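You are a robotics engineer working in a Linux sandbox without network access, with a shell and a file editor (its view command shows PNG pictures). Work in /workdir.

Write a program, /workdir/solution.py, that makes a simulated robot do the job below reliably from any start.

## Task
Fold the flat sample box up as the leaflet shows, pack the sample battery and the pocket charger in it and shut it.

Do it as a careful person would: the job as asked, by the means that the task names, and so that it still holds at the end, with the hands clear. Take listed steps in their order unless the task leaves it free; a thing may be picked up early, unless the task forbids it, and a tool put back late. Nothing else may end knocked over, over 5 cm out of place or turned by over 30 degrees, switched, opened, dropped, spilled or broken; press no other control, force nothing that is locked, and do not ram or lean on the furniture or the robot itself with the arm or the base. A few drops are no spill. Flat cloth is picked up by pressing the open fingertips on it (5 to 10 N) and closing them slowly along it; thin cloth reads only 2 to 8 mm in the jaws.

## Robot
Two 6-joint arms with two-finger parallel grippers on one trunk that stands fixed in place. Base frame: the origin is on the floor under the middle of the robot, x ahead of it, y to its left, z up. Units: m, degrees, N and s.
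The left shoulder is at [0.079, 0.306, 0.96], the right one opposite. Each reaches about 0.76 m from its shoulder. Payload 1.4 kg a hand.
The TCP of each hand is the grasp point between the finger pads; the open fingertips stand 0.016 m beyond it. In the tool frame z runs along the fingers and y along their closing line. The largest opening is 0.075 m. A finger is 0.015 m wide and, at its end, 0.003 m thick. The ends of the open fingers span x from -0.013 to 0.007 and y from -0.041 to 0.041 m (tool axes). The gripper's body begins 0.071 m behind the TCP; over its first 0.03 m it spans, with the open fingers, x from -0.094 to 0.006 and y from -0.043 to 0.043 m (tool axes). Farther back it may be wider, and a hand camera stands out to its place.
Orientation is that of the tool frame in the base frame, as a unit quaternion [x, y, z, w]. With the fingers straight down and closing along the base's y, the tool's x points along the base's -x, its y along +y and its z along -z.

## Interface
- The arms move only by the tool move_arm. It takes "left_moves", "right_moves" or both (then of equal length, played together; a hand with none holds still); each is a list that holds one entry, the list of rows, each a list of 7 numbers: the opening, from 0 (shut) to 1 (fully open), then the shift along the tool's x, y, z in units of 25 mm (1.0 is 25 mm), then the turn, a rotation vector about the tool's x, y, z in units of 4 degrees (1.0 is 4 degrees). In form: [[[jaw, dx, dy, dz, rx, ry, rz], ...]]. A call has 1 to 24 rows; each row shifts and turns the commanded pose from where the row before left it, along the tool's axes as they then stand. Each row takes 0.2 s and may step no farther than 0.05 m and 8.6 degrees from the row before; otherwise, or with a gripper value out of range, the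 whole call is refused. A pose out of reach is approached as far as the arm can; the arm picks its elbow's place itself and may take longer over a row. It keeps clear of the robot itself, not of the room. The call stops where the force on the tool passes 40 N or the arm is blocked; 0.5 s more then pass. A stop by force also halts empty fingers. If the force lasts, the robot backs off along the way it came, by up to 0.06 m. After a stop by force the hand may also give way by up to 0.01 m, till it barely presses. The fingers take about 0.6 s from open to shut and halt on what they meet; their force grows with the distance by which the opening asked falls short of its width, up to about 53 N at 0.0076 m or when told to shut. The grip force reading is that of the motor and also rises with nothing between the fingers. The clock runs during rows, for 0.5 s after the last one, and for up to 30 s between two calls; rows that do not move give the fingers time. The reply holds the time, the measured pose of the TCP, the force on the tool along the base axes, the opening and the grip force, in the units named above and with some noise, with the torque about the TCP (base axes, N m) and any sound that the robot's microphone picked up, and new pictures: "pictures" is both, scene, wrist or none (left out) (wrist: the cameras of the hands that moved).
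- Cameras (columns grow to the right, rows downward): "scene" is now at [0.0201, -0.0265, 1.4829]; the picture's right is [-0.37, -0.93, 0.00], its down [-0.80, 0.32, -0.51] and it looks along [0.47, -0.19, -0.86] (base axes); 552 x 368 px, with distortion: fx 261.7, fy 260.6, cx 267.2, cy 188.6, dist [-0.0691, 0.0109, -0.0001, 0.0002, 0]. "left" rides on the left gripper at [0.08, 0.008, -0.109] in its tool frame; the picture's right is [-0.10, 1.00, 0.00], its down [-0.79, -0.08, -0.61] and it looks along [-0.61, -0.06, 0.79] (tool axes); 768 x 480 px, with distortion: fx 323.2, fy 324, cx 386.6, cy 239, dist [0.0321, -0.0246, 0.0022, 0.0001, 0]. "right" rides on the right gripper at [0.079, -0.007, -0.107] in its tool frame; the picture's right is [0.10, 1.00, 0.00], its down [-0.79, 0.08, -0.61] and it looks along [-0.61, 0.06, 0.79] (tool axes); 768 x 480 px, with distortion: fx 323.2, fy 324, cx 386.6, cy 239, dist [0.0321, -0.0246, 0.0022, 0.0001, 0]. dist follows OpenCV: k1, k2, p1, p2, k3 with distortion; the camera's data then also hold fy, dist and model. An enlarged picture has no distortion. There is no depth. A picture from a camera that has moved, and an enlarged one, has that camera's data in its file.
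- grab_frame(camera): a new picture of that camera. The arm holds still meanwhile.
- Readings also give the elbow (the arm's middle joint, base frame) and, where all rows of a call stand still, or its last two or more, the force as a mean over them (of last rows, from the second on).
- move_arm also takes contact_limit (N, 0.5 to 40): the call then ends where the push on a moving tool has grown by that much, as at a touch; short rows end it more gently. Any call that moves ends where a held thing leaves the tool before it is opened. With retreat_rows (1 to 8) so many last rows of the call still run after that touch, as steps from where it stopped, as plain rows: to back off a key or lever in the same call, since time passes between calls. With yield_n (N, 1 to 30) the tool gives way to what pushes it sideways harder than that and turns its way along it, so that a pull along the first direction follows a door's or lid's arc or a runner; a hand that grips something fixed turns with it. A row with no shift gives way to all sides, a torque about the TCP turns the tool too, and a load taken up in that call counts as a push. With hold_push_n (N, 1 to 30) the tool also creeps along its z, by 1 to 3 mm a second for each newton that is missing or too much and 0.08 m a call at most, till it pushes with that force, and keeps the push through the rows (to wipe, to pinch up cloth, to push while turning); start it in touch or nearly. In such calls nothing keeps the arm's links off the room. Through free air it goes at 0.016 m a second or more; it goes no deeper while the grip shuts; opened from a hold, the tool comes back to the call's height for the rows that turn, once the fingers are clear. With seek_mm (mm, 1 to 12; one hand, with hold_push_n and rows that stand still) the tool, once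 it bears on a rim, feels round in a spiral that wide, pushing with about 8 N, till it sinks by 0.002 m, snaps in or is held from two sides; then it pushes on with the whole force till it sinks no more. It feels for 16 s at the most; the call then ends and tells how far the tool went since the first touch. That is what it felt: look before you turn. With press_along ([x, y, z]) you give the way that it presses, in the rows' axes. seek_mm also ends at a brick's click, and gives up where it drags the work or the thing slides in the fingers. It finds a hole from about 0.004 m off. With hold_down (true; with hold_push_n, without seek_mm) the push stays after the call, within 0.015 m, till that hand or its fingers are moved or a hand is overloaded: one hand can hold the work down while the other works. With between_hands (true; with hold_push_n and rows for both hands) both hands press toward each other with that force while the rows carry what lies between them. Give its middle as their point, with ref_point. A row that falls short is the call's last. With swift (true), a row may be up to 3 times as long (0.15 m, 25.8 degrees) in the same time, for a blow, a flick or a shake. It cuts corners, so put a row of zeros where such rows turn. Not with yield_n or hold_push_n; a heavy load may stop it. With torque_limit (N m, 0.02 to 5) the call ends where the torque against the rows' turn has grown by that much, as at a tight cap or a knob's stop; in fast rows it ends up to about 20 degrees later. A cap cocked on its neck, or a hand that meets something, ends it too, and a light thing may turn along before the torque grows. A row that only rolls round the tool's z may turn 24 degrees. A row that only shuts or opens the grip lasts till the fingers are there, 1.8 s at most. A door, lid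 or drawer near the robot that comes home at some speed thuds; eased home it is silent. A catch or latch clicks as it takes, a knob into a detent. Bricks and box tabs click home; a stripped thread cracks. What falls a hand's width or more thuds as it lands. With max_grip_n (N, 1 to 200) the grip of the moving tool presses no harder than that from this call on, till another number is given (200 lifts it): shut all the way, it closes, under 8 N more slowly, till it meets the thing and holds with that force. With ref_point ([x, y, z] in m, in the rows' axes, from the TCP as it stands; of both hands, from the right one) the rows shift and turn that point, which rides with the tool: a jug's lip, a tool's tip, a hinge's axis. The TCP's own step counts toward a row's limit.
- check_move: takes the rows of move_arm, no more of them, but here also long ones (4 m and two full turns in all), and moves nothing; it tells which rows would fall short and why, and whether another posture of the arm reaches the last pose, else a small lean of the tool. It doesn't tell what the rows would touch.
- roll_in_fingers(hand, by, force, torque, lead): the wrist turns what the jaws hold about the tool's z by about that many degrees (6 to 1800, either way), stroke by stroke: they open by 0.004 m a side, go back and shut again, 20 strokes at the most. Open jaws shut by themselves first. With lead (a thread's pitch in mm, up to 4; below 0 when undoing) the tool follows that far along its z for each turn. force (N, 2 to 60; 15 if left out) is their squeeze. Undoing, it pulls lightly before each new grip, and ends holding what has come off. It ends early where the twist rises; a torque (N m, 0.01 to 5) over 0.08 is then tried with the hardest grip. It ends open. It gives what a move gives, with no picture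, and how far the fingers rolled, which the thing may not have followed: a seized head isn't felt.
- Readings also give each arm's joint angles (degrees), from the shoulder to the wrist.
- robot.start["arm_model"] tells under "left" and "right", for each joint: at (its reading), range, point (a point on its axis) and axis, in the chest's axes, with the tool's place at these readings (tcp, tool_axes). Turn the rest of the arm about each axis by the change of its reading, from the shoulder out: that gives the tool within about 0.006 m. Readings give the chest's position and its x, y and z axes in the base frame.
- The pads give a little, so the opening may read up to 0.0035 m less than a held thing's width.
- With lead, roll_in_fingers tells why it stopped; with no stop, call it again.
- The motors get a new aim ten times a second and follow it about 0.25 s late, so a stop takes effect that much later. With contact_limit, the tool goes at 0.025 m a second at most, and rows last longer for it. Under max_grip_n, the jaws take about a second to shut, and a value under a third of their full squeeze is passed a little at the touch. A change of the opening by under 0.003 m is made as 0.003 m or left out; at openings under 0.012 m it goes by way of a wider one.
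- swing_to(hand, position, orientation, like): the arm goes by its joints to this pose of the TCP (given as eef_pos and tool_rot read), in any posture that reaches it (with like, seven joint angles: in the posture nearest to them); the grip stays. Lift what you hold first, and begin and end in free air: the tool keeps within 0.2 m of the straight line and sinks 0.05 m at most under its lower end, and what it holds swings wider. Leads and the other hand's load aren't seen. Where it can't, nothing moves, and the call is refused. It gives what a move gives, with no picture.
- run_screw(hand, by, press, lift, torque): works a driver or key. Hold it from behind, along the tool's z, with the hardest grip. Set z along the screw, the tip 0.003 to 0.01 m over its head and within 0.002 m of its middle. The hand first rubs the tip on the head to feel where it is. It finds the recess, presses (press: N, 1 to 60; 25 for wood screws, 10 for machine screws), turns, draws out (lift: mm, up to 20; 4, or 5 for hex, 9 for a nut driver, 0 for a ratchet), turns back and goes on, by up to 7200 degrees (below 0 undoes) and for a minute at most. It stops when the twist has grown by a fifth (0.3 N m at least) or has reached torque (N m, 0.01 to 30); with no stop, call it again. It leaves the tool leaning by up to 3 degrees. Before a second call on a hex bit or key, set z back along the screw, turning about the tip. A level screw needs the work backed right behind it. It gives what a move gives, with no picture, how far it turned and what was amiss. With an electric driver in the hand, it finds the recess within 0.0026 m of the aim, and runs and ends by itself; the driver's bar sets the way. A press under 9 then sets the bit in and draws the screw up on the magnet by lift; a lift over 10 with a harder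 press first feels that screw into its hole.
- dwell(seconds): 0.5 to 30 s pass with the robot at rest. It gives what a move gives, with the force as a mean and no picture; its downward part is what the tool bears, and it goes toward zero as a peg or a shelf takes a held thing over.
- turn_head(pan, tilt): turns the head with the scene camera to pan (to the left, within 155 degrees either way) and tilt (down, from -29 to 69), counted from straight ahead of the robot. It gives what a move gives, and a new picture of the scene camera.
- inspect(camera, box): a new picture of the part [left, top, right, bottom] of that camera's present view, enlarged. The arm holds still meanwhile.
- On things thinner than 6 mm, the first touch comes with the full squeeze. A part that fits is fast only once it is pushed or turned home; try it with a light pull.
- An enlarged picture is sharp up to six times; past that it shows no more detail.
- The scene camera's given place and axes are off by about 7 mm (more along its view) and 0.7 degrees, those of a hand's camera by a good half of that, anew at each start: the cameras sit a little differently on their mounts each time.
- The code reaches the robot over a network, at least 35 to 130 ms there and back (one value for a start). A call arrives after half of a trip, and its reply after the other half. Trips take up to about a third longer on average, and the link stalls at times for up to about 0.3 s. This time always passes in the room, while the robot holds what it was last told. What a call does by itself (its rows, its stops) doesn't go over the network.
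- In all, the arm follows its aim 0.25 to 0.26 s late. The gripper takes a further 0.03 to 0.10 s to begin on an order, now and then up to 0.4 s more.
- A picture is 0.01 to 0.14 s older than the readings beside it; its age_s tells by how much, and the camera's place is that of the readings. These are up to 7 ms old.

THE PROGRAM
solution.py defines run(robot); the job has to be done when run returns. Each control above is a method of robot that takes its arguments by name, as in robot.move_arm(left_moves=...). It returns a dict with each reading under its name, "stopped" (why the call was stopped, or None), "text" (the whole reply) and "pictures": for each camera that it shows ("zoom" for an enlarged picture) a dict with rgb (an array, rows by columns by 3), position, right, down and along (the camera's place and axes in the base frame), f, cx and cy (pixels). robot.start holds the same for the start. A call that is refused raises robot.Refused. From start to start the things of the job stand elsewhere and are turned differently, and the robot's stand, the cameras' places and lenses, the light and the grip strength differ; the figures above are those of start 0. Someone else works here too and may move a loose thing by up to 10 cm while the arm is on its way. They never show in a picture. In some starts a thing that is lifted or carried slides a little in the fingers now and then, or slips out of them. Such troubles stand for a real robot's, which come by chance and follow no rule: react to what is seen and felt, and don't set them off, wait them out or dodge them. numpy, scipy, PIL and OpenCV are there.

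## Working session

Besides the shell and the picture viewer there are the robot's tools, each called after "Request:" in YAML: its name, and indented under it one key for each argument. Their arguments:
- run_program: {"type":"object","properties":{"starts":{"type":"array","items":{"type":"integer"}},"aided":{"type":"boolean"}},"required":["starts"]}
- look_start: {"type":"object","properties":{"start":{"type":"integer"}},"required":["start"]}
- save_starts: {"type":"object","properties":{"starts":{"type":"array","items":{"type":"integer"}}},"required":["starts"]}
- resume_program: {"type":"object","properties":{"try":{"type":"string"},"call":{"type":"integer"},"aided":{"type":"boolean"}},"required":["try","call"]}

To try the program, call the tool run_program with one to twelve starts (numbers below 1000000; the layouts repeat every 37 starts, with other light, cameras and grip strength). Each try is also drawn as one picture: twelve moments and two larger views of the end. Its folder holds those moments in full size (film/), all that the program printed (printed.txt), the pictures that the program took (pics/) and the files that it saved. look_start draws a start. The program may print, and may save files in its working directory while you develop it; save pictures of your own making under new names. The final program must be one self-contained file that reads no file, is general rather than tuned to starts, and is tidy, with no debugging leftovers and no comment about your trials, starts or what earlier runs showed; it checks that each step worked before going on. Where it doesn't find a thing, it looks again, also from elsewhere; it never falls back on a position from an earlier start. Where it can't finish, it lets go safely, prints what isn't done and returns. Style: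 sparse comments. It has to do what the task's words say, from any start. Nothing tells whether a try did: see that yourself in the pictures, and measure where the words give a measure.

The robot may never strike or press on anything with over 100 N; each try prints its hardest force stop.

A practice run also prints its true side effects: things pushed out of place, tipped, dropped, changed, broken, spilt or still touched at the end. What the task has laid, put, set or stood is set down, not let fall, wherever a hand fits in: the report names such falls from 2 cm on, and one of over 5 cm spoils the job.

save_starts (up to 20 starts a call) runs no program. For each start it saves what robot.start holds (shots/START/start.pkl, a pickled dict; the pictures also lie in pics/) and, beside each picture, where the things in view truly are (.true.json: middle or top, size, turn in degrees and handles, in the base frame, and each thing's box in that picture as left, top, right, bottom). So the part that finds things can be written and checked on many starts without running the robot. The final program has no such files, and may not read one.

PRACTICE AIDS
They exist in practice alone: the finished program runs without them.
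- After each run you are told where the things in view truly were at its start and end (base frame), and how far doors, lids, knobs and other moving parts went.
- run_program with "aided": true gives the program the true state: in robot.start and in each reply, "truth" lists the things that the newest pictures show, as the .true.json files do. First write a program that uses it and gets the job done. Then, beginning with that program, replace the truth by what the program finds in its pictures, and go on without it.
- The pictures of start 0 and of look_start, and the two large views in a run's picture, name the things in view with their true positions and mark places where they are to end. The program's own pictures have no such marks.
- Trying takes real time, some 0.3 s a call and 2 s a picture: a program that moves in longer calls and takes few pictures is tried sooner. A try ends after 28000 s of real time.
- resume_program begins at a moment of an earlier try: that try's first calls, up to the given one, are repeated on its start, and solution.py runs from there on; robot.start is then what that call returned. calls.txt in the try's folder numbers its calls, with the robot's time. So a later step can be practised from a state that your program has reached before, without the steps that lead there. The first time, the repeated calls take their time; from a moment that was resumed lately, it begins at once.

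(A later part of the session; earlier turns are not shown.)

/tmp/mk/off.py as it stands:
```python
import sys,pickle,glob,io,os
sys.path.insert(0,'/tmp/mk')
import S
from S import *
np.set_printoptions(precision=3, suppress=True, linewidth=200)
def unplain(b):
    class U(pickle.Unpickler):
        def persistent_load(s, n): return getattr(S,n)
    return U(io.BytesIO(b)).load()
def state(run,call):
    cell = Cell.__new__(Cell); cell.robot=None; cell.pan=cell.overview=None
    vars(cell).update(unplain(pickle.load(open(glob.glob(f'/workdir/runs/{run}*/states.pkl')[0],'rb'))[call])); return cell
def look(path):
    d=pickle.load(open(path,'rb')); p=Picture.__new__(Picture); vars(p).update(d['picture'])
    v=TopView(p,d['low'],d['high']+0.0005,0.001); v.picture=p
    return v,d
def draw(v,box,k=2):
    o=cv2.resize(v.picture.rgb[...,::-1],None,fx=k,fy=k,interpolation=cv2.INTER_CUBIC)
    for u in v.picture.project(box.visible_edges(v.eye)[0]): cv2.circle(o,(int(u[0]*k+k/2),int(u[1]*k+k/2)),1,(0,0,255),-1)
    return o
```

```bash
cd /workdir && awk '$1>=425' runs/074_start20/calls.txt | awk '{printf "%s:%s:%s ", $1,int($2),$4}'; echo; dev/sm 075; dev/lg 075_start20 400 520 | cut -c1-220; dev/lg 075_start26 400 540 | cut -c1-220
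```

```text
425:985:move_arm 426:987:move_arm 427:992:move_arm 428:993:move_arm 429:996:move_arm 430:999:move_arm 431:999:inspect 432:999:inspect 433:1000:inspect 434:1000:inspect 435:1000:inspect 436:1010:move_arm 437:1010:inspect 438:1014:move_arm 439:1016:move_arm 440:1017:move_arm 441:1019:move_arm 442:1023:move_arm 443:1023:inspect 444:1023:inspect 445:1036:move_arm 446:1036:inspect 447:1039:move_arm 448:1041:move_arm 449:1042:move_arm 450:1044:move_arm 451:1049:move_arm 452:1049:inspect 453:1049:inspect 454:1062:move_arm 455:1062:grab_frame 456:1063:move_arm 457:1065:move_arm 458:1071:move_arm 459:1076:move_arm 460:1079:move_arm 461:1080:move_arm 462:1081:move_arm 463:1082:move_arm 464:1083:move_arm 465:1085:move_arm 466:1090:move_arm 467:1090:inspect 468:1094:move_arm 469:1094:inspect 470:1097:move_arm 471:1098:move_arm 472:1099:move_arm 473:1099:swing_to 474:1100:swing_to 475:1104:move_arm 476:1104:inspect 477:1104:inspect 478:1104:inspect 479:1105:inspect 480:1112:move_arm 481:1112:grab_frame 482:1113:move_arm 483:1114:move_arm 484:1115:move_arm 485:1116:swing_to 486:1117:swing_to 487:1121:move_arm 488:1121:inspect 489:1121:inspect 490:1128:move_arm 491:1128:grab_frame 492:1130:move_arm 493:1131:move_arm 494:1132:move_arm 495:1132:swing_to 496:1133:swing_to 497:1136:move_arm 498:1136:inspect 499:1137:inspect 500:1144:move_arm 501:1144:grab_frame 502:1145:move_arm 503:1146:move_arm 504:1147:move_arm 505:1148:swing_to 506:1149:swing_to 507:1153:move_arm 508:1153:inspect 509:1153:inspect 510:1160:move_arm 511:1160:grab_frame 512:1162:move_arm 513:1163:move_arm 514:1164:move_arm 515:1165:swing_to 516:1165:swing_to 517:1169:move_arm 518:1169:inspect 519:1169:inspect 520:1176:move_arm 521:1176:grab_frame 522:1177:move_arm 523:1178:move_arm 524:1179:move_arm 525:1180:swing_to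 526:1181:swing_to 527:1185:move_arm 528:1185:inspect 
## 075_start20
   last: [504 1171s] see box 0.407 -0.041 0 err(-5,-1,0.6) TRAY BE+~92 BE-~93 bk~88 lid~92 flap~105 W+~89 W-~90 2s | moves 10
## 075_start26
   [64 107s] learn left [-2.   8.3 -5.3] [-0.2 -0.5 -0.2] mount [ 0.5 -0.3  6.3] 3 REJECTED
   [448 1056s] ===== packing the battery  AGAIN (prev 432) after box 0.395 -0.053 1 err(1,3,-0.2) TRAY BE+~92 BE-~93 bk~37 lid=5 flap=60(est 65) W+~91 W-=89 0s
   [526 1224s] see box 0.408 -0.255 -1 err(2,3,0.4) TRAY BE+~92 BE-=90 bk~86 lid=84 flap=93(est 75) W+=90 W-=89 3s
   [533 1246s] see box 0.408 -0.255 -1 err(1,3,0.2) TRAY BE+~92 BE-=90 bk~87 lid=92 flap=88(est 60) W+=90 W-=88 2s
   last: [533 1246s] see box 0.408 -0.255 -1 err(1,3,0.2) TRAY BE+~92 BE-=90 bk~87 lid=92 flap=88(est 60) W+=90 W-=88 2s | moves 14
 > 0.431 -0.094 9 err(-4,-2,0.2) TRAY BE bk~34 lid~18 flap=-5(est 0) W+~89 W-~90
[400 919s] ===== the flap
   [402 919s] move_box [ 0.4   -0.048  0.   ] > 0.408 -0.046 0 err(-6,-1,0.0) TRAY BE bk~34 lid=18 flap=-5(est 0) W+~89 W-=90 > 0.408 -0.046 0 err(-4,-3,0.0) TRAY BE bk~23 lid=18 flap=61 W+~89 W-=90
[424 986s] ===== packing the battery
   [426 986s] carry_in battery > 0.408 -0.046 0 err(-4,-2,0.0) TRAY BE bk~23 lid=18 flap=61 W+~89 W-=90
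   [438 1011s] find battery [ 0.369 -0.046 90.   ] err(-4,-2,1) z0.751 tilt0 > 0.408 -0.046 0 err(-4,-3,0.0) TRAY BE bk~23 lid=18 flap=61 W+~89 W-=90
[440 1011s] ===== packing the charger
   [441 1011s] move_box [ 0.399  0.161 10.   ] > 0.407 0.159 10 err(-6,-1,-0.2) TRAY BE bk=25 lid=18 flap=61 W+=90 W-=90
   [450 1039s] carry_in charger > 0.407 0.159 10 err(-6,-1,-0.2) TRAY BE bk=25 lid=18 flap=61 W+=90 W-=90
   [462 1063s] find battery [ 0.366  0.153 99.25 ] err(-6,-2,0) z0.751 tilt0
   [463 1063s] find charger [  0.433   0.16  100.375] err(-6,-2,0) z0.752 tilt0 > 0.407 0.159 10 err(-6,-1,-0.2) TRAY BE bk=25 lid=18 flap=61 W+=90 W-=90
[464 1063s] ===== tucking the flap in
   [464 1063s] move_box [ 0.4   -0.048  0.   ] > 0.405 -0.035 1 err(-5,-2,0.9) TRAY BE bk~23 lid=17(est 22) flap=61 W+~89 W-=90 > 0.407 -0.040 0 err(-5,3,0.8) TRAY BE bk~93 lid~78 flap~78 W+~89 W-~90
[497 1149s] ===== shutting the lid > 0.407 -0.041 0 err(-5,-1,0.6) TRAY BE bk~88 lid~92 flap~105 W+~89 W-~90
   [504 1171s] END 1074s real {'swing_to': 1, 'move_arm': 718, 'turn_head': 2, 'inspect': 54, 'grab_frame': 10, 'dwell': 193}

 > 0.431 -0.124 2 err(1,4,-0.5) TRAY BE bk~36 lid~5 flap=-4 W+~91 W-~89
[407 961s] ===== the flap
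   [409 961s] move_box [ 0.4   -0.048  0.   ] > 0.398 -0.054 0 err(0,4,0.6) TRAY BE bk~36 lid=4 flap=-4 W+~91 W-=89 > 0.395 -0.053 1 err(0,3,-0.2) TRAY BE bk~37 lid=5 flap=60(est 65) W+~91 W-=89
[432 1029s] ===== packing the battery
   [434 1029s] slide_item battery [ 0.508 -0.34 ]
   [447 1056s] find battery [ 0.51  -0.336 84.5  ] err(1,3,0) z0.748 tilt0 > 0.395 -0.053 1 err(1,3,-0.2) TRAY BE bk~37 lid=5 flap=60(est 65) W+~91 W-=89
[448 1056s] ===== packing the battery
   [450 1056s] carry_in battery > 0.395 -0.054 1 err(0,4,-0.4) TRAY BE bk~37 lid=5 flap=60(est 65) W+~91 W-=89
   [462 1077s] find battery [ 0.358 -0.051 90.   ] err(-0,3,0) z0.751 tilt0 > 0.395 -0.054 1 err(1,4,-0.2) TRAY BE bk~37 lid=5 flap=60(est 65) W+~91 W-=89
[464 1077s] ===== packing the charger
   [465 1077s] move_box [  0.43    0.049 -77.5  ] > 0.428 0.045 -78 err(1,4,0.3) TRAY BE bk~37 lid~4 flap~65 W+~91 W-~89
   [477 1108s] carry_in charger > 0.428 0.045 -78 err(1,4,0.3) TRAY BE bk~37 lid~4 flap~65 W+~91 W-~89
   [489 1133s] find battery [ 0.419  0.086 11.5  ] err(0,5,0) z0.751 tilt0
   [490 1133s] find charger [ 0.438  0.013 13.   ] err(-0,4,1) z0.752 tilt0 > 0.428 0.045 -78 err(1,4,0.3) TRAY BE bk~37 lid~4 flap~65 W+~91 W-~89
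[491 1133s] ===== tucking the flap in
   [491 1133s] move_box [ 0.405 -0.248  0.   ] > 0.410 -0.247 0 err(1,3,0.8) TRAY BE bk=37 lid~4 flap~65 W+~91 W-=89 > 0.408 -0.255 -1 err(2,3,0.4) TRAY BE bk~86 lid=84 flap=93(est 75) W+=90 W-=89
[526 1224s] ===== shutting the lid > 0.408 -0.255 -1 err(1,3,0.2) TRAY BE bk~87 lid=92 flap=88(est 60) W+=90 W-=88
   [533 1246s] END 1145s real {'swing_to': 1, 'move_arm': 765, 'turn_head': 2, 'inspect': 62, 'grab_frame': 10, 'dwell': 181}
```

```bash
cd /workdir && W=420 dev/pc 074_start20 435 437 443 446 452 455 467 469 476 477 479 481 488 491 498
```

```text
['488_zoom.png', '490_zoom.png', '496_zoom.png', '499_zoom.png', '506_zoom.png', '509_right.png', '521_zoom.png', '523_zoom.png', '530_zoom.png', '531_zoom.png', '534_zoom.png', '536_left.png', '543_zoom.png', '546_left.png', '553_zoom.png']
```

View /workdir/pics/s.png

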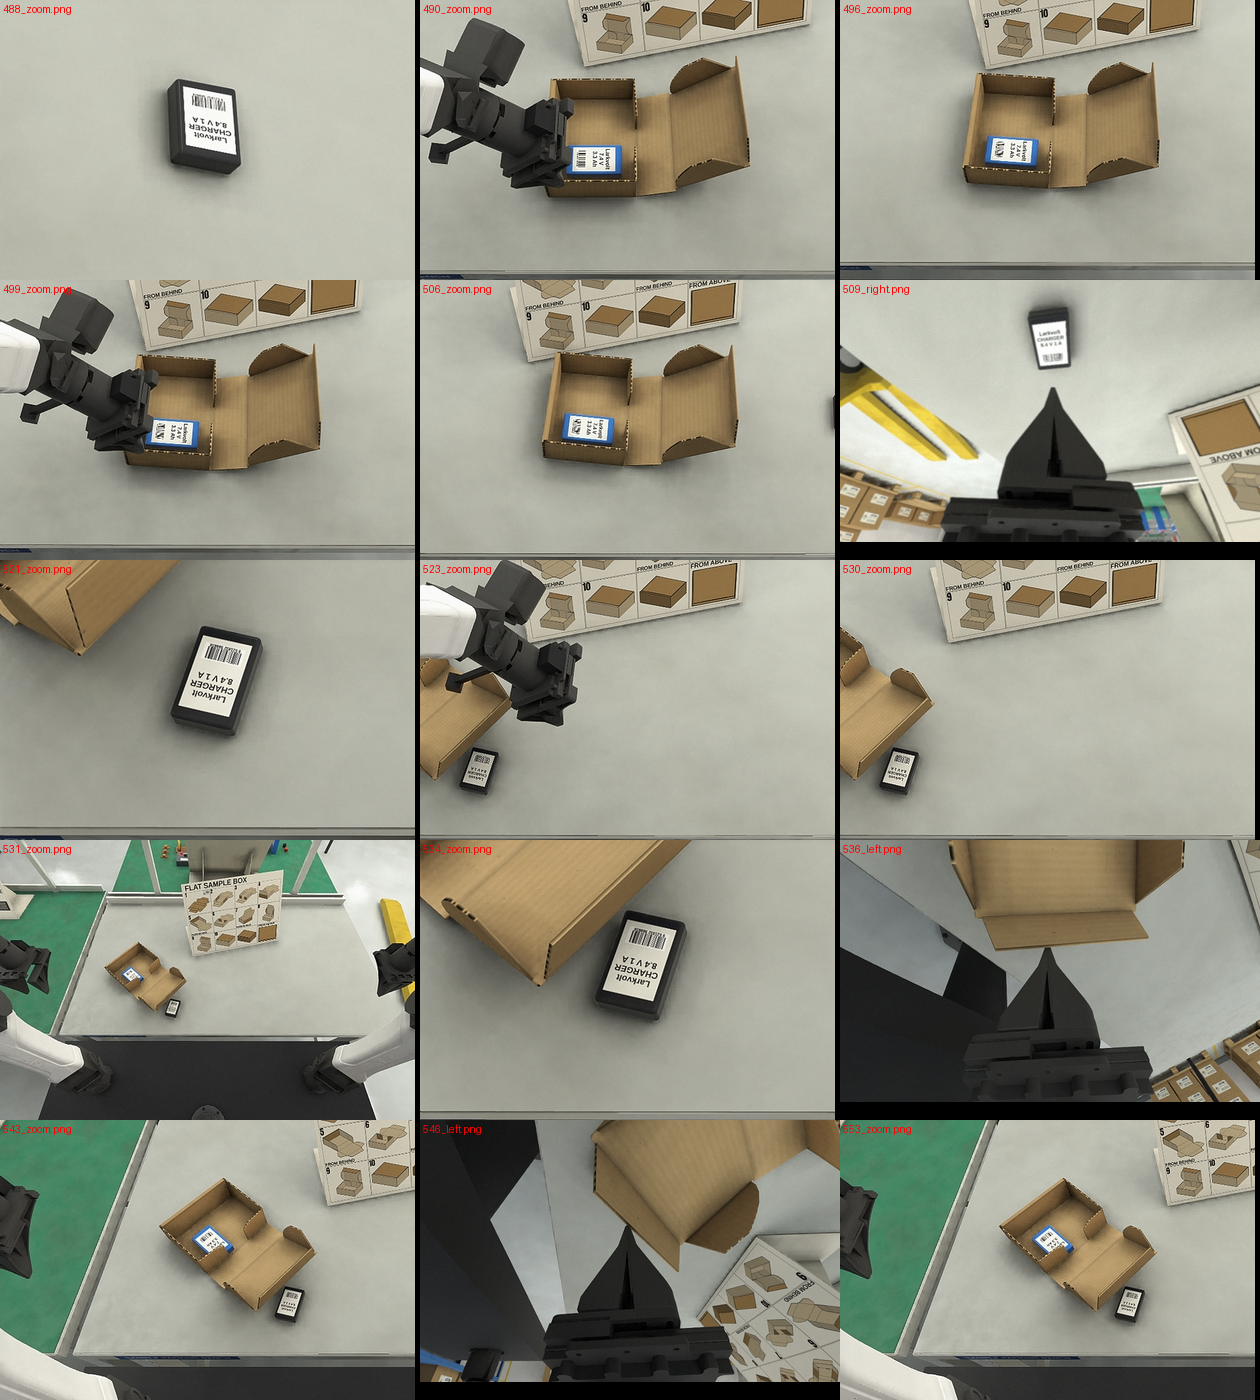

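```bash
cd /workdir && awk '$1>=440' runs/074_start26/calls.txt | awk '{printf "%s:%s:%s ", $1,int($2),substr($4,1,2)}'; echo
```

```text
440:1051:mo 441:1052:in 442:1055:mo 443:1058:mo 444:1060:mo 445:1061:mo 446:1062:mo 447:1064:mo 448:1065:mo 449:1066:mo 450:1067:sw 451:1067:sw 452:1072:mo 453:1075:mo 454:1075:in 455:1076:in 456:1076:in 457:1080:mo 458:1084:mo 459:1084:in 460:1088:mo 461:1091:mo 462:1095:mo 463:1106:dw 464:1109:mo 465:1111:mo 466:1115:mo 467:1119:mo 468:1119:in 469:1120:in 470:1120:in 471:1124:mo 472:1124:gr 473:1130:mo 474:1132:mo 475:1134:mo 476:1138:mo 477:1139:mo 478:1140:mo 479:1141:mo 480:1142:mo 481:1144:mo 482:1147:mo 483:1147:in 484:1147:in 485:1147:in 486:1148:in 487:1148:in 488:1148:in 489:1153:mo 490:1153:gr 491:1154:mo 492:1157:mo 493:1161:mo 494:1162:mo 495:1163:mo 496:1164:mo 497:1165:mo 498:1167:mo 499:1171:mo 500:1171:in 501:1171:in 502:1171:in 503:1171:in 504:1179:mo 505:1179:in 506:1182:mo 507:1184:mo 508:1185:mo 509:1186:mo 510:1188:mo 511:1192:mo 512:1192:in 513:1193:in 514:1193:in 515:1196:mo 516:1196:gr 517:1198:mo 518:1201:mo 519:1202:mo 520:1203:mo 521:1207:mo 522:1208:mo 523:1210:mo 524:1214:mo 525:1214:in 526:1214:in 527:1214:in 528:1215:in 529:1215:in 530:1225:mo 531:1225:in 532:1228:mo 533:1234:mo 534:1235:mo 535:1236:mo 536:1237:mo 537:1239:mo 538:1244:mo 539:1244:in 540:1244:in 541:1247:mo 542:1248:gr 543:1249:mo 544:1252:mo 545:1253:mo 546:1256:mo 547:1261:mo 548:1262:mo 549:1264:mo 550:1269:mo 551:1269:in 552:1270:in 553:1270:in 554:1270:in 555:1283:mo 556:1283:in 557:1286:mo 558:1292:mo 559:1295:mo 560:1296:mo 561:1297:mo 562:1300:mo 563:1304:mo 564:1305:in 565:1310:mo 566:1311:mo 567:1314:mo 568:1314:in 569:1318:mo 570:1319:mo 571:1321:mo 572:1322:mo 573:1323:mo 574:1327:dw 575:1332:mo 576:1333:mo 577:1334:mo 578:1336:mo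 579:1337:mo 580:1338:mo 581:1338:mo 582:1339:mo 583:1342:mo 584:1344:mo 585:1352:dw 586:1354:mo 587:1356:mo 588:1363:mo 589:1365:mo 590:1365:in 591:1374:mo 592:1376:mo 593:1376:in 594:1380:mo 595:1381:mo 596:1382:mo 597:1383:mo 598:1384:mo 599:1389:dw 600:1394:mo 601:1395:mo 602:1396:mo 603:1398:mo 604:1399:mo 605:1401:mo 606:1402:mo 607:1403:mo 608:1404:mo 609:1405:mo 610:1406:mo 611:1407:sw 612:1408:sw 613:1410:mo 614:1417:mo 615:1419:mo 616:1419:in 617:1433:mo 618:1433:in 619:1437:mo 620:1439:mo 621:1441:mo 622:1446:mo 623:1446:in 624:1452:mo 625:1453:mo 626:1456:mo 627:1456:in 628:1460:mo 629:1461:mo 630:1462:mo 631:1463:mo 632:1464:mo 633:1469:dw 634:1473:mo 635:1475:mo 636:1476:mo 637:1477:mo 638:1478:mo 639:1479:mo 640:1480:mo 641:1481:mo 642:1484:mo 643:1485:mo 644:1494:dw 645:1495:mo 646:1498:mo 647:1504:mo 648:1507:mo 649:1507:in 650:1515:mo 651:1516:mo 652:1520:mo 653:1520:in 654:1524:mo 655:1525:mo 656:1526:mo 657:1527:mo 658:1528:mo 659:1532:dw 660:1537:mo 661:1539:mo 662:1540:mo 663:1541:mo 664:1542:mo 665:1543:mo 666:1543:mo 667:1545:mo 668:1547:mo 669:1548:mo 670:1557:dw 671:1558:mo 672:1561:mo 673:1567:mo 674:1568:mo 675:1568:in 676:1586:mo 677:1586:in 678:1589:mo 679:1591:mo 680:1592:mo 681:1595:mo 682:1599:mo 683:1599:in 684:1605:mo 685:1606:mo 686:1609:mo 687:1609:in 688:1612:mo 689:1614:mo 690:1615:mo 691:1616:mo 692:1617:mo 693:1622:dw 694:1626:mo 695:1628:mo 696:1629:mo 697:1630:mo 698:1631:mo 699:1632:mo 700:1633:mo 701:1634:mo 702:1637:mo 703:1638:mo 704:1639:mo 705:1640:mo 706:1642:mo 707:1643:mo 708:1644:mo 709:1645:sw 710:1645:sw 711:1647:mo 712:1653:mo 713:1657:mo 714:1657:in 715:1664:mo 716:1665:mo 717:1668:mo 718:1668:in 719:1672:mo 720:1673:mo 721:1674:mo 722:1675:mo 723:1676:mo 724:1680:dw 725:1685:mo 726:1686:mo 727:1687:mo 728:1689:mo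 729:1690:mo 730:1691:mo 731:1692:mo 732:1693:mo 733:1695:mo 734:1696:mo 735:1705:dw 736:1706:mo 737:1709:mo 738:1715:mo 739:1718:mo 740:1718:in 741:1729:mo 742:1729:in 743:1733:mo 744:1738:mo 745:1739:mo 746:1741:mo 747:1745:mo 748:1745:in 749:1750:mo 750:1755:mo 751:1755:in 752:1759:mo 753:1762:mo 754:1766:mo 755:1777:dw 756:1780:mo 757:1783:mo 758:1788:mo 759:1793:mo 760:1793:in 761:1804:mo 762:1804:in 763:1808:mo 764:1811:mo 765:1812:mo 766:1814:mo 767:1818:mo 768:1818:in 769:1822:mo 770:1828:mo 771:1829:mo 772:1829:in 773:1833:mo 774:1836:mo 775:1838:mo 776:1839:mo 777:1840:mo 778:1841:mo 779:1842:mo 780:1843:mo 781:1844:sw 782:1845:sw 783:1849:mo 784:1854:mo 785:1855:mo 786:1855:in 
```

```bash
cd /workdir && W=420 dev/pc 074_start26 441 454 468 483 500 512 525 539 551 564 590 616 623 649 675 683 714 740 748 760 786
```

```text
['493_zoom.png', '506_zoom.png', '521_zoom.png', '536_zoom.png', '554_zoom.png', '566_zoom.png', '579_zoom.png', '594_zoom.png', '606_zoom.png', '620_zoom.png', '647_zoom.png', '673_zoom.png', '681_zoom.png', '707_zoom.png', '734_zoom.png', '743_zoom.png', '774_zoom.png', '801_zoom.png', '809_zoom.png', '822_zoom.png', '848_zoom.png']
```

View /workdir/pics/s.png

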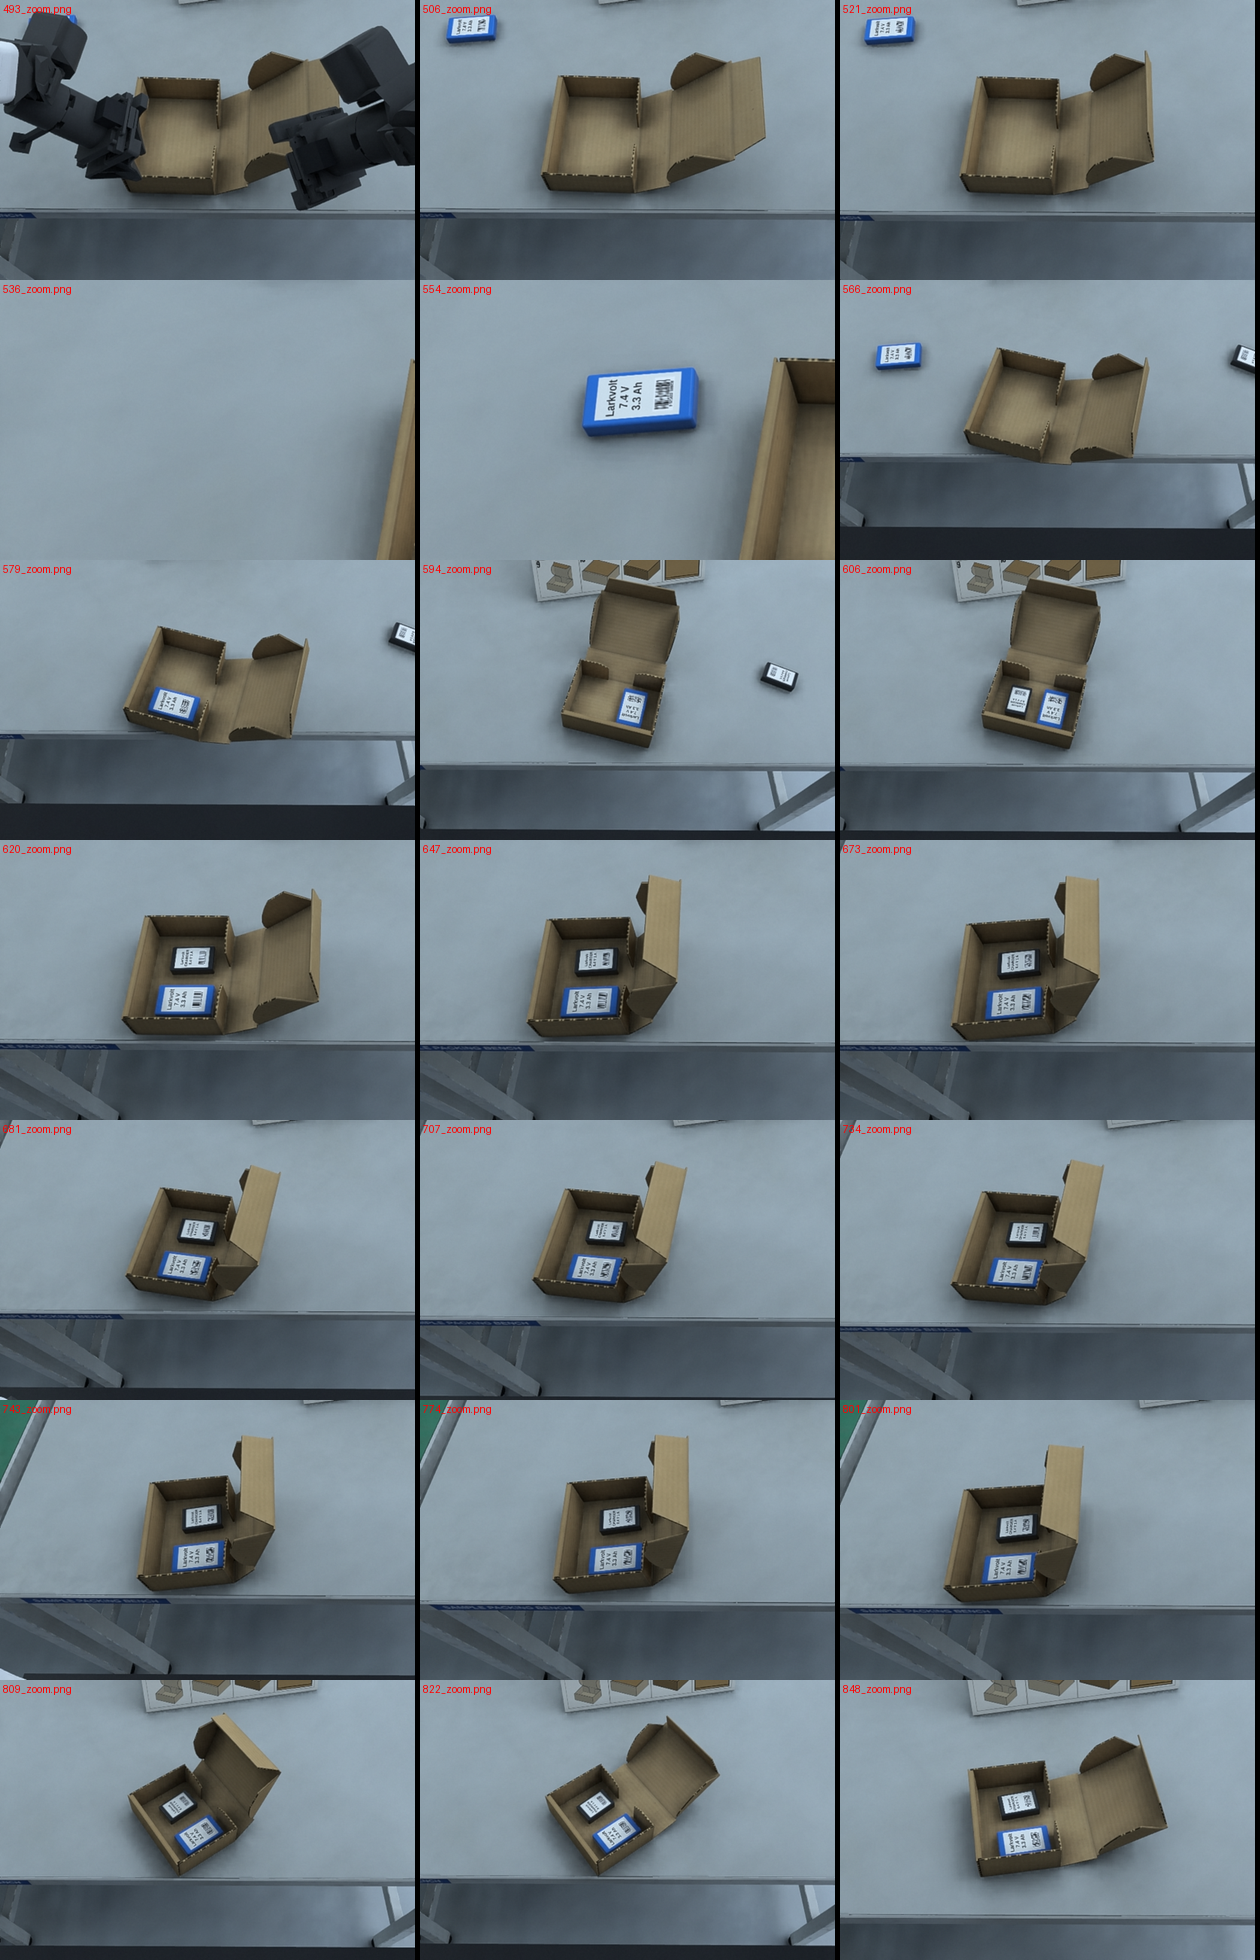

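```bash
cd /workdir && python3 - <<'E'
from PIL import Image
fs=['620','647','673','707','801','848']
ims=[Image.open(f'runs/074_start26/pics/{f}_zoom.png') for f in fs]
print(ims[0].size)
W,H=ims[0].size
o=Image.new('RGB',(1500,1000))
for k,im in enumerate(ims):
    c=im.crop((int(W*.25),int(H*.08),int(W*.8),int(H*.8))).resize((500,int(500*H*.72/(W*.55))),Image.LANCZOS)
    o.paste(c,((k%3)*500,(k//3)*500))
o.save('pics/s.png')
E
ls runs/074_start26/film
```

```text
(552, 372)
00_0s.png
01_52s.png
02_96s.png
03_165s.png
04_274s.png
05_435s.png
06_609s.png
07_839s.png
08_1047s.png
09_1296s.png
10_1516s.png
11_1856s.png
```

View /workdir/pics/s.png

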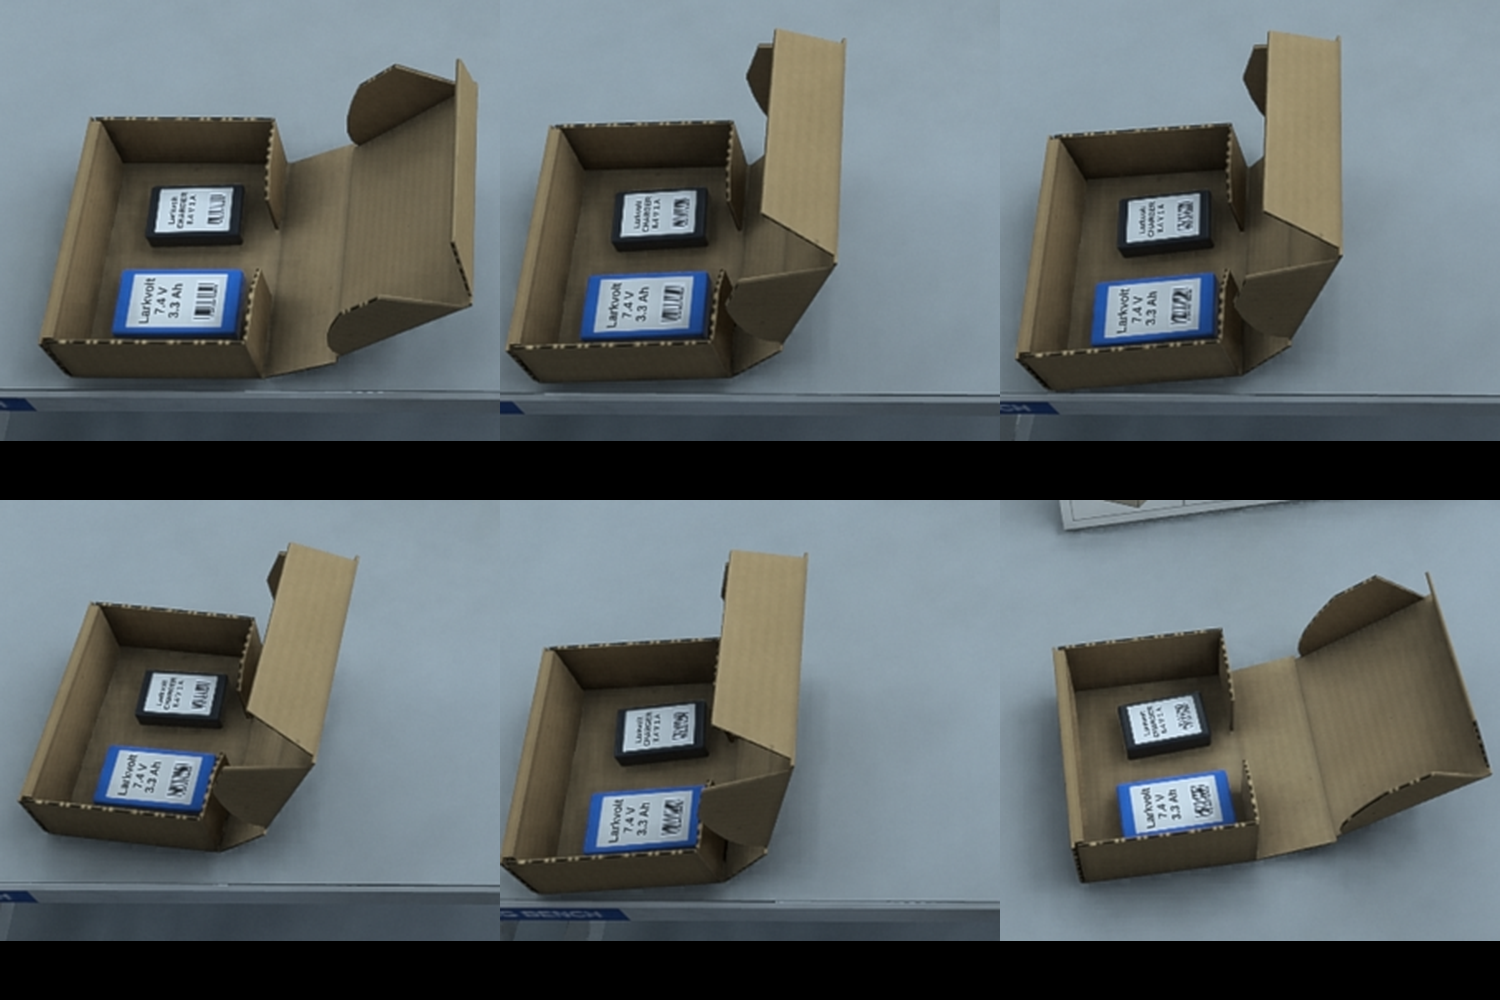

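```bash
cd /workdir && awk '$1>=365 && $1<=456' runs/074_start26/calls.txt | awk '{printf "%s:%s:%s ", $1,int($2),substr($4,1,2)}'; echo; cat dev/off.py; grep -n "wing" runs/075_start26/log.txt | head; dev/lg 075_start26 360 410 | cut -c1-250
```

```text
365:839:in 366:847:mo 367:847:in 368:851:mo 369:854:mo 370:855:mo 371:857:mo 372:862:mo 373:862:in 374:862:in 375:862:in 376:866:mo 377:870:mo 378:870:in 379:874:mo 380:877:mo 381:882:mo 382:893:dw 383:896:mo 384:899:mo 385:902:mo 386:906:mo 387:906:in 388:907:in 389:907:in 390:917:mo 391:917:in 392:920:mo 393:923:mo 394:924:mo 395:926:mo 396:930:mo 397:930:in 398:930:in 399:930:in 400:934:mo 401:938:mo 402:938:in 403:942:mo 404:944:mo 405:949:mo 406:960:dw 407:964:mo 408:966:mo 409:970:mo 410:974:mo 411:974:in 412:974:in 413:975:in 414:983:mo 415:983:in 416:987:mo 417:989:mo 418:990:mo 419:992:mo 420:996:mo 421:996:in 422:996:in 423:996:in 424:1000:mo 425:1006:mo 426:1007:mo 427:1007:in 428:1011:mo 429:1014:mo 430:1018:mo 431:1029:dw 432:1032:mo 433:1035:mo 434:1038:mo 435:1042:mo 436:1042:in 437:1043:in 438:1043:in 439:1047:mo 440:1051:mo 441:1052:in 442:1055:mo 443:1058:mo 444:1060:mo 445:1061:mo 446:1062:mo 447:1064:mo 448:1065:mo 449:1066:mo 450:1067:sw 451:1067:sw 452:1072:mo 453:1075:mo 454:1075:in 455:1076:in 456:1076:in 
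import sys,pickle,glob,io,os
sys.path.insert(0,'/workdir/dev')
import S
from S import *
np.set_printoptions(precision=3, suppress=True, linewidth=200)
def unplain(b):
    class U(pickle.Unpickler):
        def persistent_load(s, n): return getattr(S,n)
    return U(io.BytesIO(b)).load()
def state(run,call):
    cell = Cell.__new__(Cell); cell.robot=None; cell.pan=cell.overview=None
    vars(cell).update(unplain(pickle.load(open(sorted(glob.glob(f'/workdir/runs/{run}*/states.pkl'),key=len)[0],'rb'))[call])); return cell
def look(path):
    d=pickle.load(open(path,'rb')); p=Picture.__new__(Picture); vars(p).update(d['picture'])
    v=TopView(p,d['low'],d['high']+0.0005,0.001); v.picture=p
    return v,d
def draw(v,box,k=2):
    o=cv2.resize(v.picture.rgb[...,::-1],None,fx=k,fy=k,interpolation=cv2.INTER_CUBIC)
    for u in v.picture.project(box.visible_edges(v.eye)[0]): cv2.circle(o,(int(u[0]*k+k/2),int(u[1]*k+k/2)),1,(0,0,255),-1)
    return o
60:[358 825s] ===== the far wing
64:[382 893s] ===== the near wing
95:[533 1246s] END 1145s real {'swing_to': 1, 'move_arm': 765, 'turn_head': 2, 'inspect': 62, 'grab_frame': 10, 'dwell': 181}

   [360 825s] move_box [ 0.4   -0.048 10.   ] > 0.396 -0.049 10 err(-0,4,0.6) TRAY BE bk~37 lid=5 flap=2 > 0.395 -0.049 11 err(0,4,-0.2) TRAY BE bk~37 lid=5 W+=91
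[382 893s] ===== the near wing
   [384 893s] move_box [ 0.43  -0.128  0.   ] > 0.429 -0.126 1 err(1,4,0.1) TRAY BE bk~37 lid~6 W+~91 > 0.431 -0.124 2 err(1,4,-0.5) TRAY BE bk~36 lid~5 flap=-4 W+~91 W-~89
[407 961s] ===== the flap
   [409 961s] move_box [ 0.4   -0.048  0.   ]
```

```bash
cd /workdir && W=552 dev/pc 074_start26 421 427 436 441 454 468
```

```text
['472_zoom.png', '478_zoom.png', '487_zoom.png', '493_zoom.png', '506_zoom.png', '521_zoom.png']
```

View /workdir/pics/s.png

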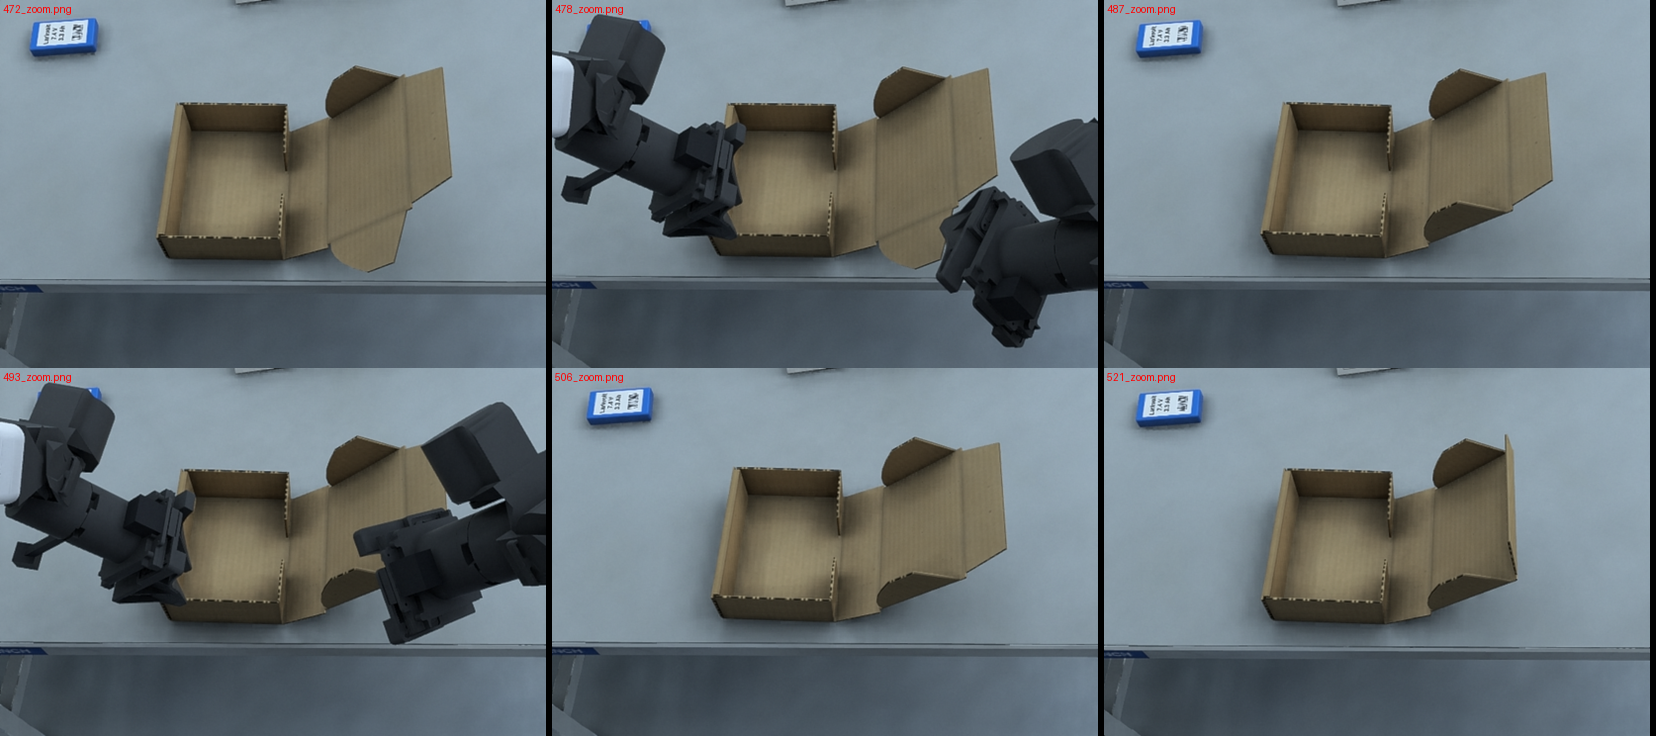

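```bash
cd /workdir && cat > solution.py <<'E'
def run(robot):
    seen = {}
    for pan in (0, -20, 20, -40, 40):
        r = robot.turn_head(pan=pan, tilt=60)
        for t in r['truth']:
            seen[t['name'][-18:]] = t.get('now', t['centre'])
    print(seen)
E
```

```text
(no output)
```

Request:
resume_program:
  try: "074_start26"
  call: 436
  aided: true

```text
start 26: the program crashed; ended at 1044 s after 1 calls; force stops 0; side effects: none; picture: runs/076_start26/film.png
truly, at the start (base frame, m): flat sample box middle [0.505, 0.079, 0.741], turned -146.0 degrees; sample battery middle [0.659, 0.36, 0.748], turned 6.0 degrees; flat sample box inside top [0.506, 0.078, 0.743], turned -146.0 degrees; pocket charger middle [0.507, -0.4, 0.749], turned 154.0 degrees; flat sample box right back ear middle [0.46, -0.062, 0.741], turned to 0.0 degrees (shut 90.0, open 0.0); flat sample box right side middle [0.408, 0.015, 0.741], turned to -0.0 degrees (shut 90.0, open 0.0); flat sample box right lid wing middle [0.524, -0.136, 0.741], turned to 0.0 degrees (shut 90.0, open 0.0); flat sample box right front ear middle [0.357, 0.093, 0.741], turned to -0.0 degrees (shut 90.0, open 0.0); flat sample box back wall middle [0.558, 0.0, 0.741], turned to -0.0 degrees (shut 90.0, open 0.0); flat sample box lid middle [0.608, -0.076, 0.741], turned to -0.0 degrees (shut 90.0, open 0.0); flat sample box inner wall middle [0.416, 0.213, 0.741], turned to -0.0 degrees (shut 90.0, open 0.0); flat sample box front wall middle [0.452, 0.159, 0.741], turned to -0.0 degrees (shut 90.0, open 0.0); flat sample box wall top middle [0.434, 0.186, 0.741], turned to -0.0 degrees (shut 90.0, open 0.0); flat sample box lid flap middle [0.655, -0.147, 0.741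], turned to -0.0 degrees (shut 90.0, open 0.0); flat sample box left front ear middle [0.55, 0.22, 0.741], turned to -0.0 degrees (shut 90.0, open 0.0)
truly, at the end (base frame, m): flat sample box middle [0.425, 0.113, 0.741], turned 178.0 degrees; sample battery middle [0.659, 0.36, 0.748], turned 6.0 degrees; flat sample box inside top [0.425, 0.112, 0.743], turned 178.0 degrees; pocket charger middle [0.507, -0.4, 0.749], turned 154.0 degrees; flat sample box right front ear middle [0.371, 0.178, 0.77], turned to 89.6 degrees (shut 90.0, open 0.0); flat sample box wall top middle [0.427, 0.177, 0.8], turned to 84.5 degrees (shut 90.0, open 0.0); flat sample box front wall middle [0.427, 0.18, 0.771], turned to 89.5 degrees (shut 90.0, open 0.0); flat sample box inner wall middle [0.427, 0.173, 0.772], turned to 94.7 degrees (shut 90.0, open 0.0); flat sample box lid flap middle [0.419, -0.102, 0.882], turned to -2.7 degrees (shut 90.0, open 0.0); flat sample box left front ear middle [0.485, 0.175, 0.771], turned to 89.6 degrees (shut 90.0, open 0.0); flat sample box right side middle [0.34, 0.116, 0.771], turned to 91.1 degrees (shut 90.0, open 0.0)
truly, parts that move: flat sample box right back ear turns from 90 (shut) to 0 (open) degrees: 0 at the start, -5.3 to 151 on the way, 89.8 at the end; flat sample box right side turns from 90 (shut) to 0 (open) degrees: -0 at the start, -0 to 137.3 on the way, 91.1 at the end; flat sample box right lid wing turns from 90 (shut) to 0 (open) degrees: 0 at the start, 0 to 150 on the way, 89.3 at the end; flat sample box right front ear turns from 90 (shut) to 0 (open) degrees: -0 at the start, -5.3 to 150.7 on the way, 89.6 at the end; flat sample box back wall turns from 90 (shut) to 0 (open) degrees: -0 at the start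, -0.3 to 78.8 on the way, 36.2 at the end; flat sample box lid turns from 90 (shut) to 0 (open) degrees: -0 at the start, -0 to 30.1 on the way, 10.3 at the end; flat sample box inner wall turns from 90 (shut) to 0 (open) degrees: -0 at the start, -0 to 94.8 on the way, 94.7 at the end; flat sample box front wall turns from 90 (shut) to 0 (open) degrees: -0 at the start, -0 to 91.4 on the way, 89.5 at the end
Traceback (most recent call last):
  File "solution.py", line 6, in run
    seen[t['name'][-18:]] = t.get('now', t['centre'])
                                         ~^^^^^^^^^^
KeyError: 'centre'
```

Request:
resume_program:
  try: "074_start26"
  call: 454
  aided: true

```text
start 26: the program crashed; ended at 1077 s after 1 calls; force stops 0; side effects: none; picture: runs/077_start26/film.png
truly, at the start (base frame, m): flat sample box middle [0.505, 0.079, 0.741], turned -146.0 degrees; sample battery middle [0.659, 0.36, 0.748], turned 6.0 degrees; flat sample box inside top [0.506, 0.078, 0.743], turned -146.0 degrees; pocket charger middle [0.507, -0.4, 0.749], turned 154.0 degrees; flat sample box right back ear middle [0.46, -0.062, 0.741], turned to 0.0 degrees (shut 90.0, open 0.0); flat sample box right side middle [0.408, 0.015, 0.741], turned to -0.0 degrees (shut 90.0, open 0.0); flat sample box right lid wing middle [0.524, -0.136, 0.741], turned to 0.0 degrees (shut 90.0, open 0.0); flat sample box right front ear middle [0.357, 0.093, 0.741], turned to -0.0 degrees (shut 90.0, open 0.0); flat sample box back wall middle [0.558, 0.0, 0.741], turned to -0.0 degrees (shut 90.0, open 0.0); flat sample box lid middle [0.608, -0.076, 0.741], turned to -0.0 degrees (shut 90.0, open 0.0); flat sample box inner wall middle [0.416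, 0.213, 0.741], turned to -0.0 degrees (shut 90.0, open 0.0); flat sample box front wall middle [0.452, 0.159, 0.741], turned to -0.0 degrees (shut 90.0, open 0.0); flat sample box wall top middle [0.434, 0.186, 0.741], turned to -0.0 degrees (shut 90.0, open 0.0); flat sample box lid flap middle [0.655, -0.147, 0.741], turned to -0.0 degrees (shut 90.0, open 0.0); flat sample box left front ear middle [0.55, 0.22, 0.741], turned to -0.0 degrees (shut 90.0, open 0.0)
truly, at the end (base frame, m): flat sample box middle [0.428, 0.113, 0.741], turned 178.0 degrees; sample battery middle [0.659, 0.36, 0.748], turned 6.0 degrees; flat sample box inside top [0.428, 0.112, 0.743], turned 178.0 degrees; pocket charger middle [0.507, -0.4, 0.749], turned 154.0 degrees; flat sample box wall top middle [0.43, 0.177, 0.8], turned to 84.5 degrees (shut 90.0, open 0.0); flat sample box front wall middle [0.431, 0.18, 0.771], turned to 89.5 degrees (shut 90.0, open 0.0); flat sample box inner wall middle [0.43, 0.173, 0.772], turned to 94.7 degrees (shut 90.0, open 0.0); flat sample box lid flap middle [0.422, -0.109, 0.874], turned to -2.7 degrees (shut 90.0, open 0.0); flat sample box left front ear middle [0.488, 0.175, 0.771], turned to 89.6 degrees (shut 90.0, open 0.0); flat sample box right side middle [0.342, 0.116, 0.771], turned to 90.7 degrees (shut 90.0, open 0.0)
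truly, parts that move: flat sample box right back ear turns from 90 (shut) to 0 (open) degrees: 0 at the start, 0 to 89.8 on the way, 89.8 at the end; flat sample box right side turns from 90 (shut) to 0 (open) degrees: -0 at the start, -0 to 91.1 on the way, 90.7 at the end; flat sample box right lid wing turns from 90 (shut) to 0 (open) degrees: 0 at the start, 0 to 89.3 on the way, 84.5 at the end; flat sample box right front ear turns from 90 (shut) to 0 (open) degrees: -0 at the start, -0 to -0 on the way, -0 at the end; flat sample box back wall turns from 90 (shut) to 0 (open) degrees: -0 at the start, -0 to 36.2 on the way, 30.8 at the end; flat sample box lid turns from 90 (shut) to 0 (open) degrees: -0 at the start, -0 to 33.7 on the way, 13.8 at the end; flat sample box inner wall turns from 90 (shut) to 0 (open) degrees: -0 at the start, -0 to 94.7 on the way, 94.7 at the end; flat sample box front wall turns from 90 (shut) to 0 (open) degrees: -0 at the start, -0 to 89.5 on the way, 89.5 at the end
Traceback (most recent call last):
  File "solution.py", line 6, in run
    seen[t['name'][-18:]] = t.get('now', t['centre'])
                                         ~^^^^^^^^^^
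KeyError: 'centre'
```

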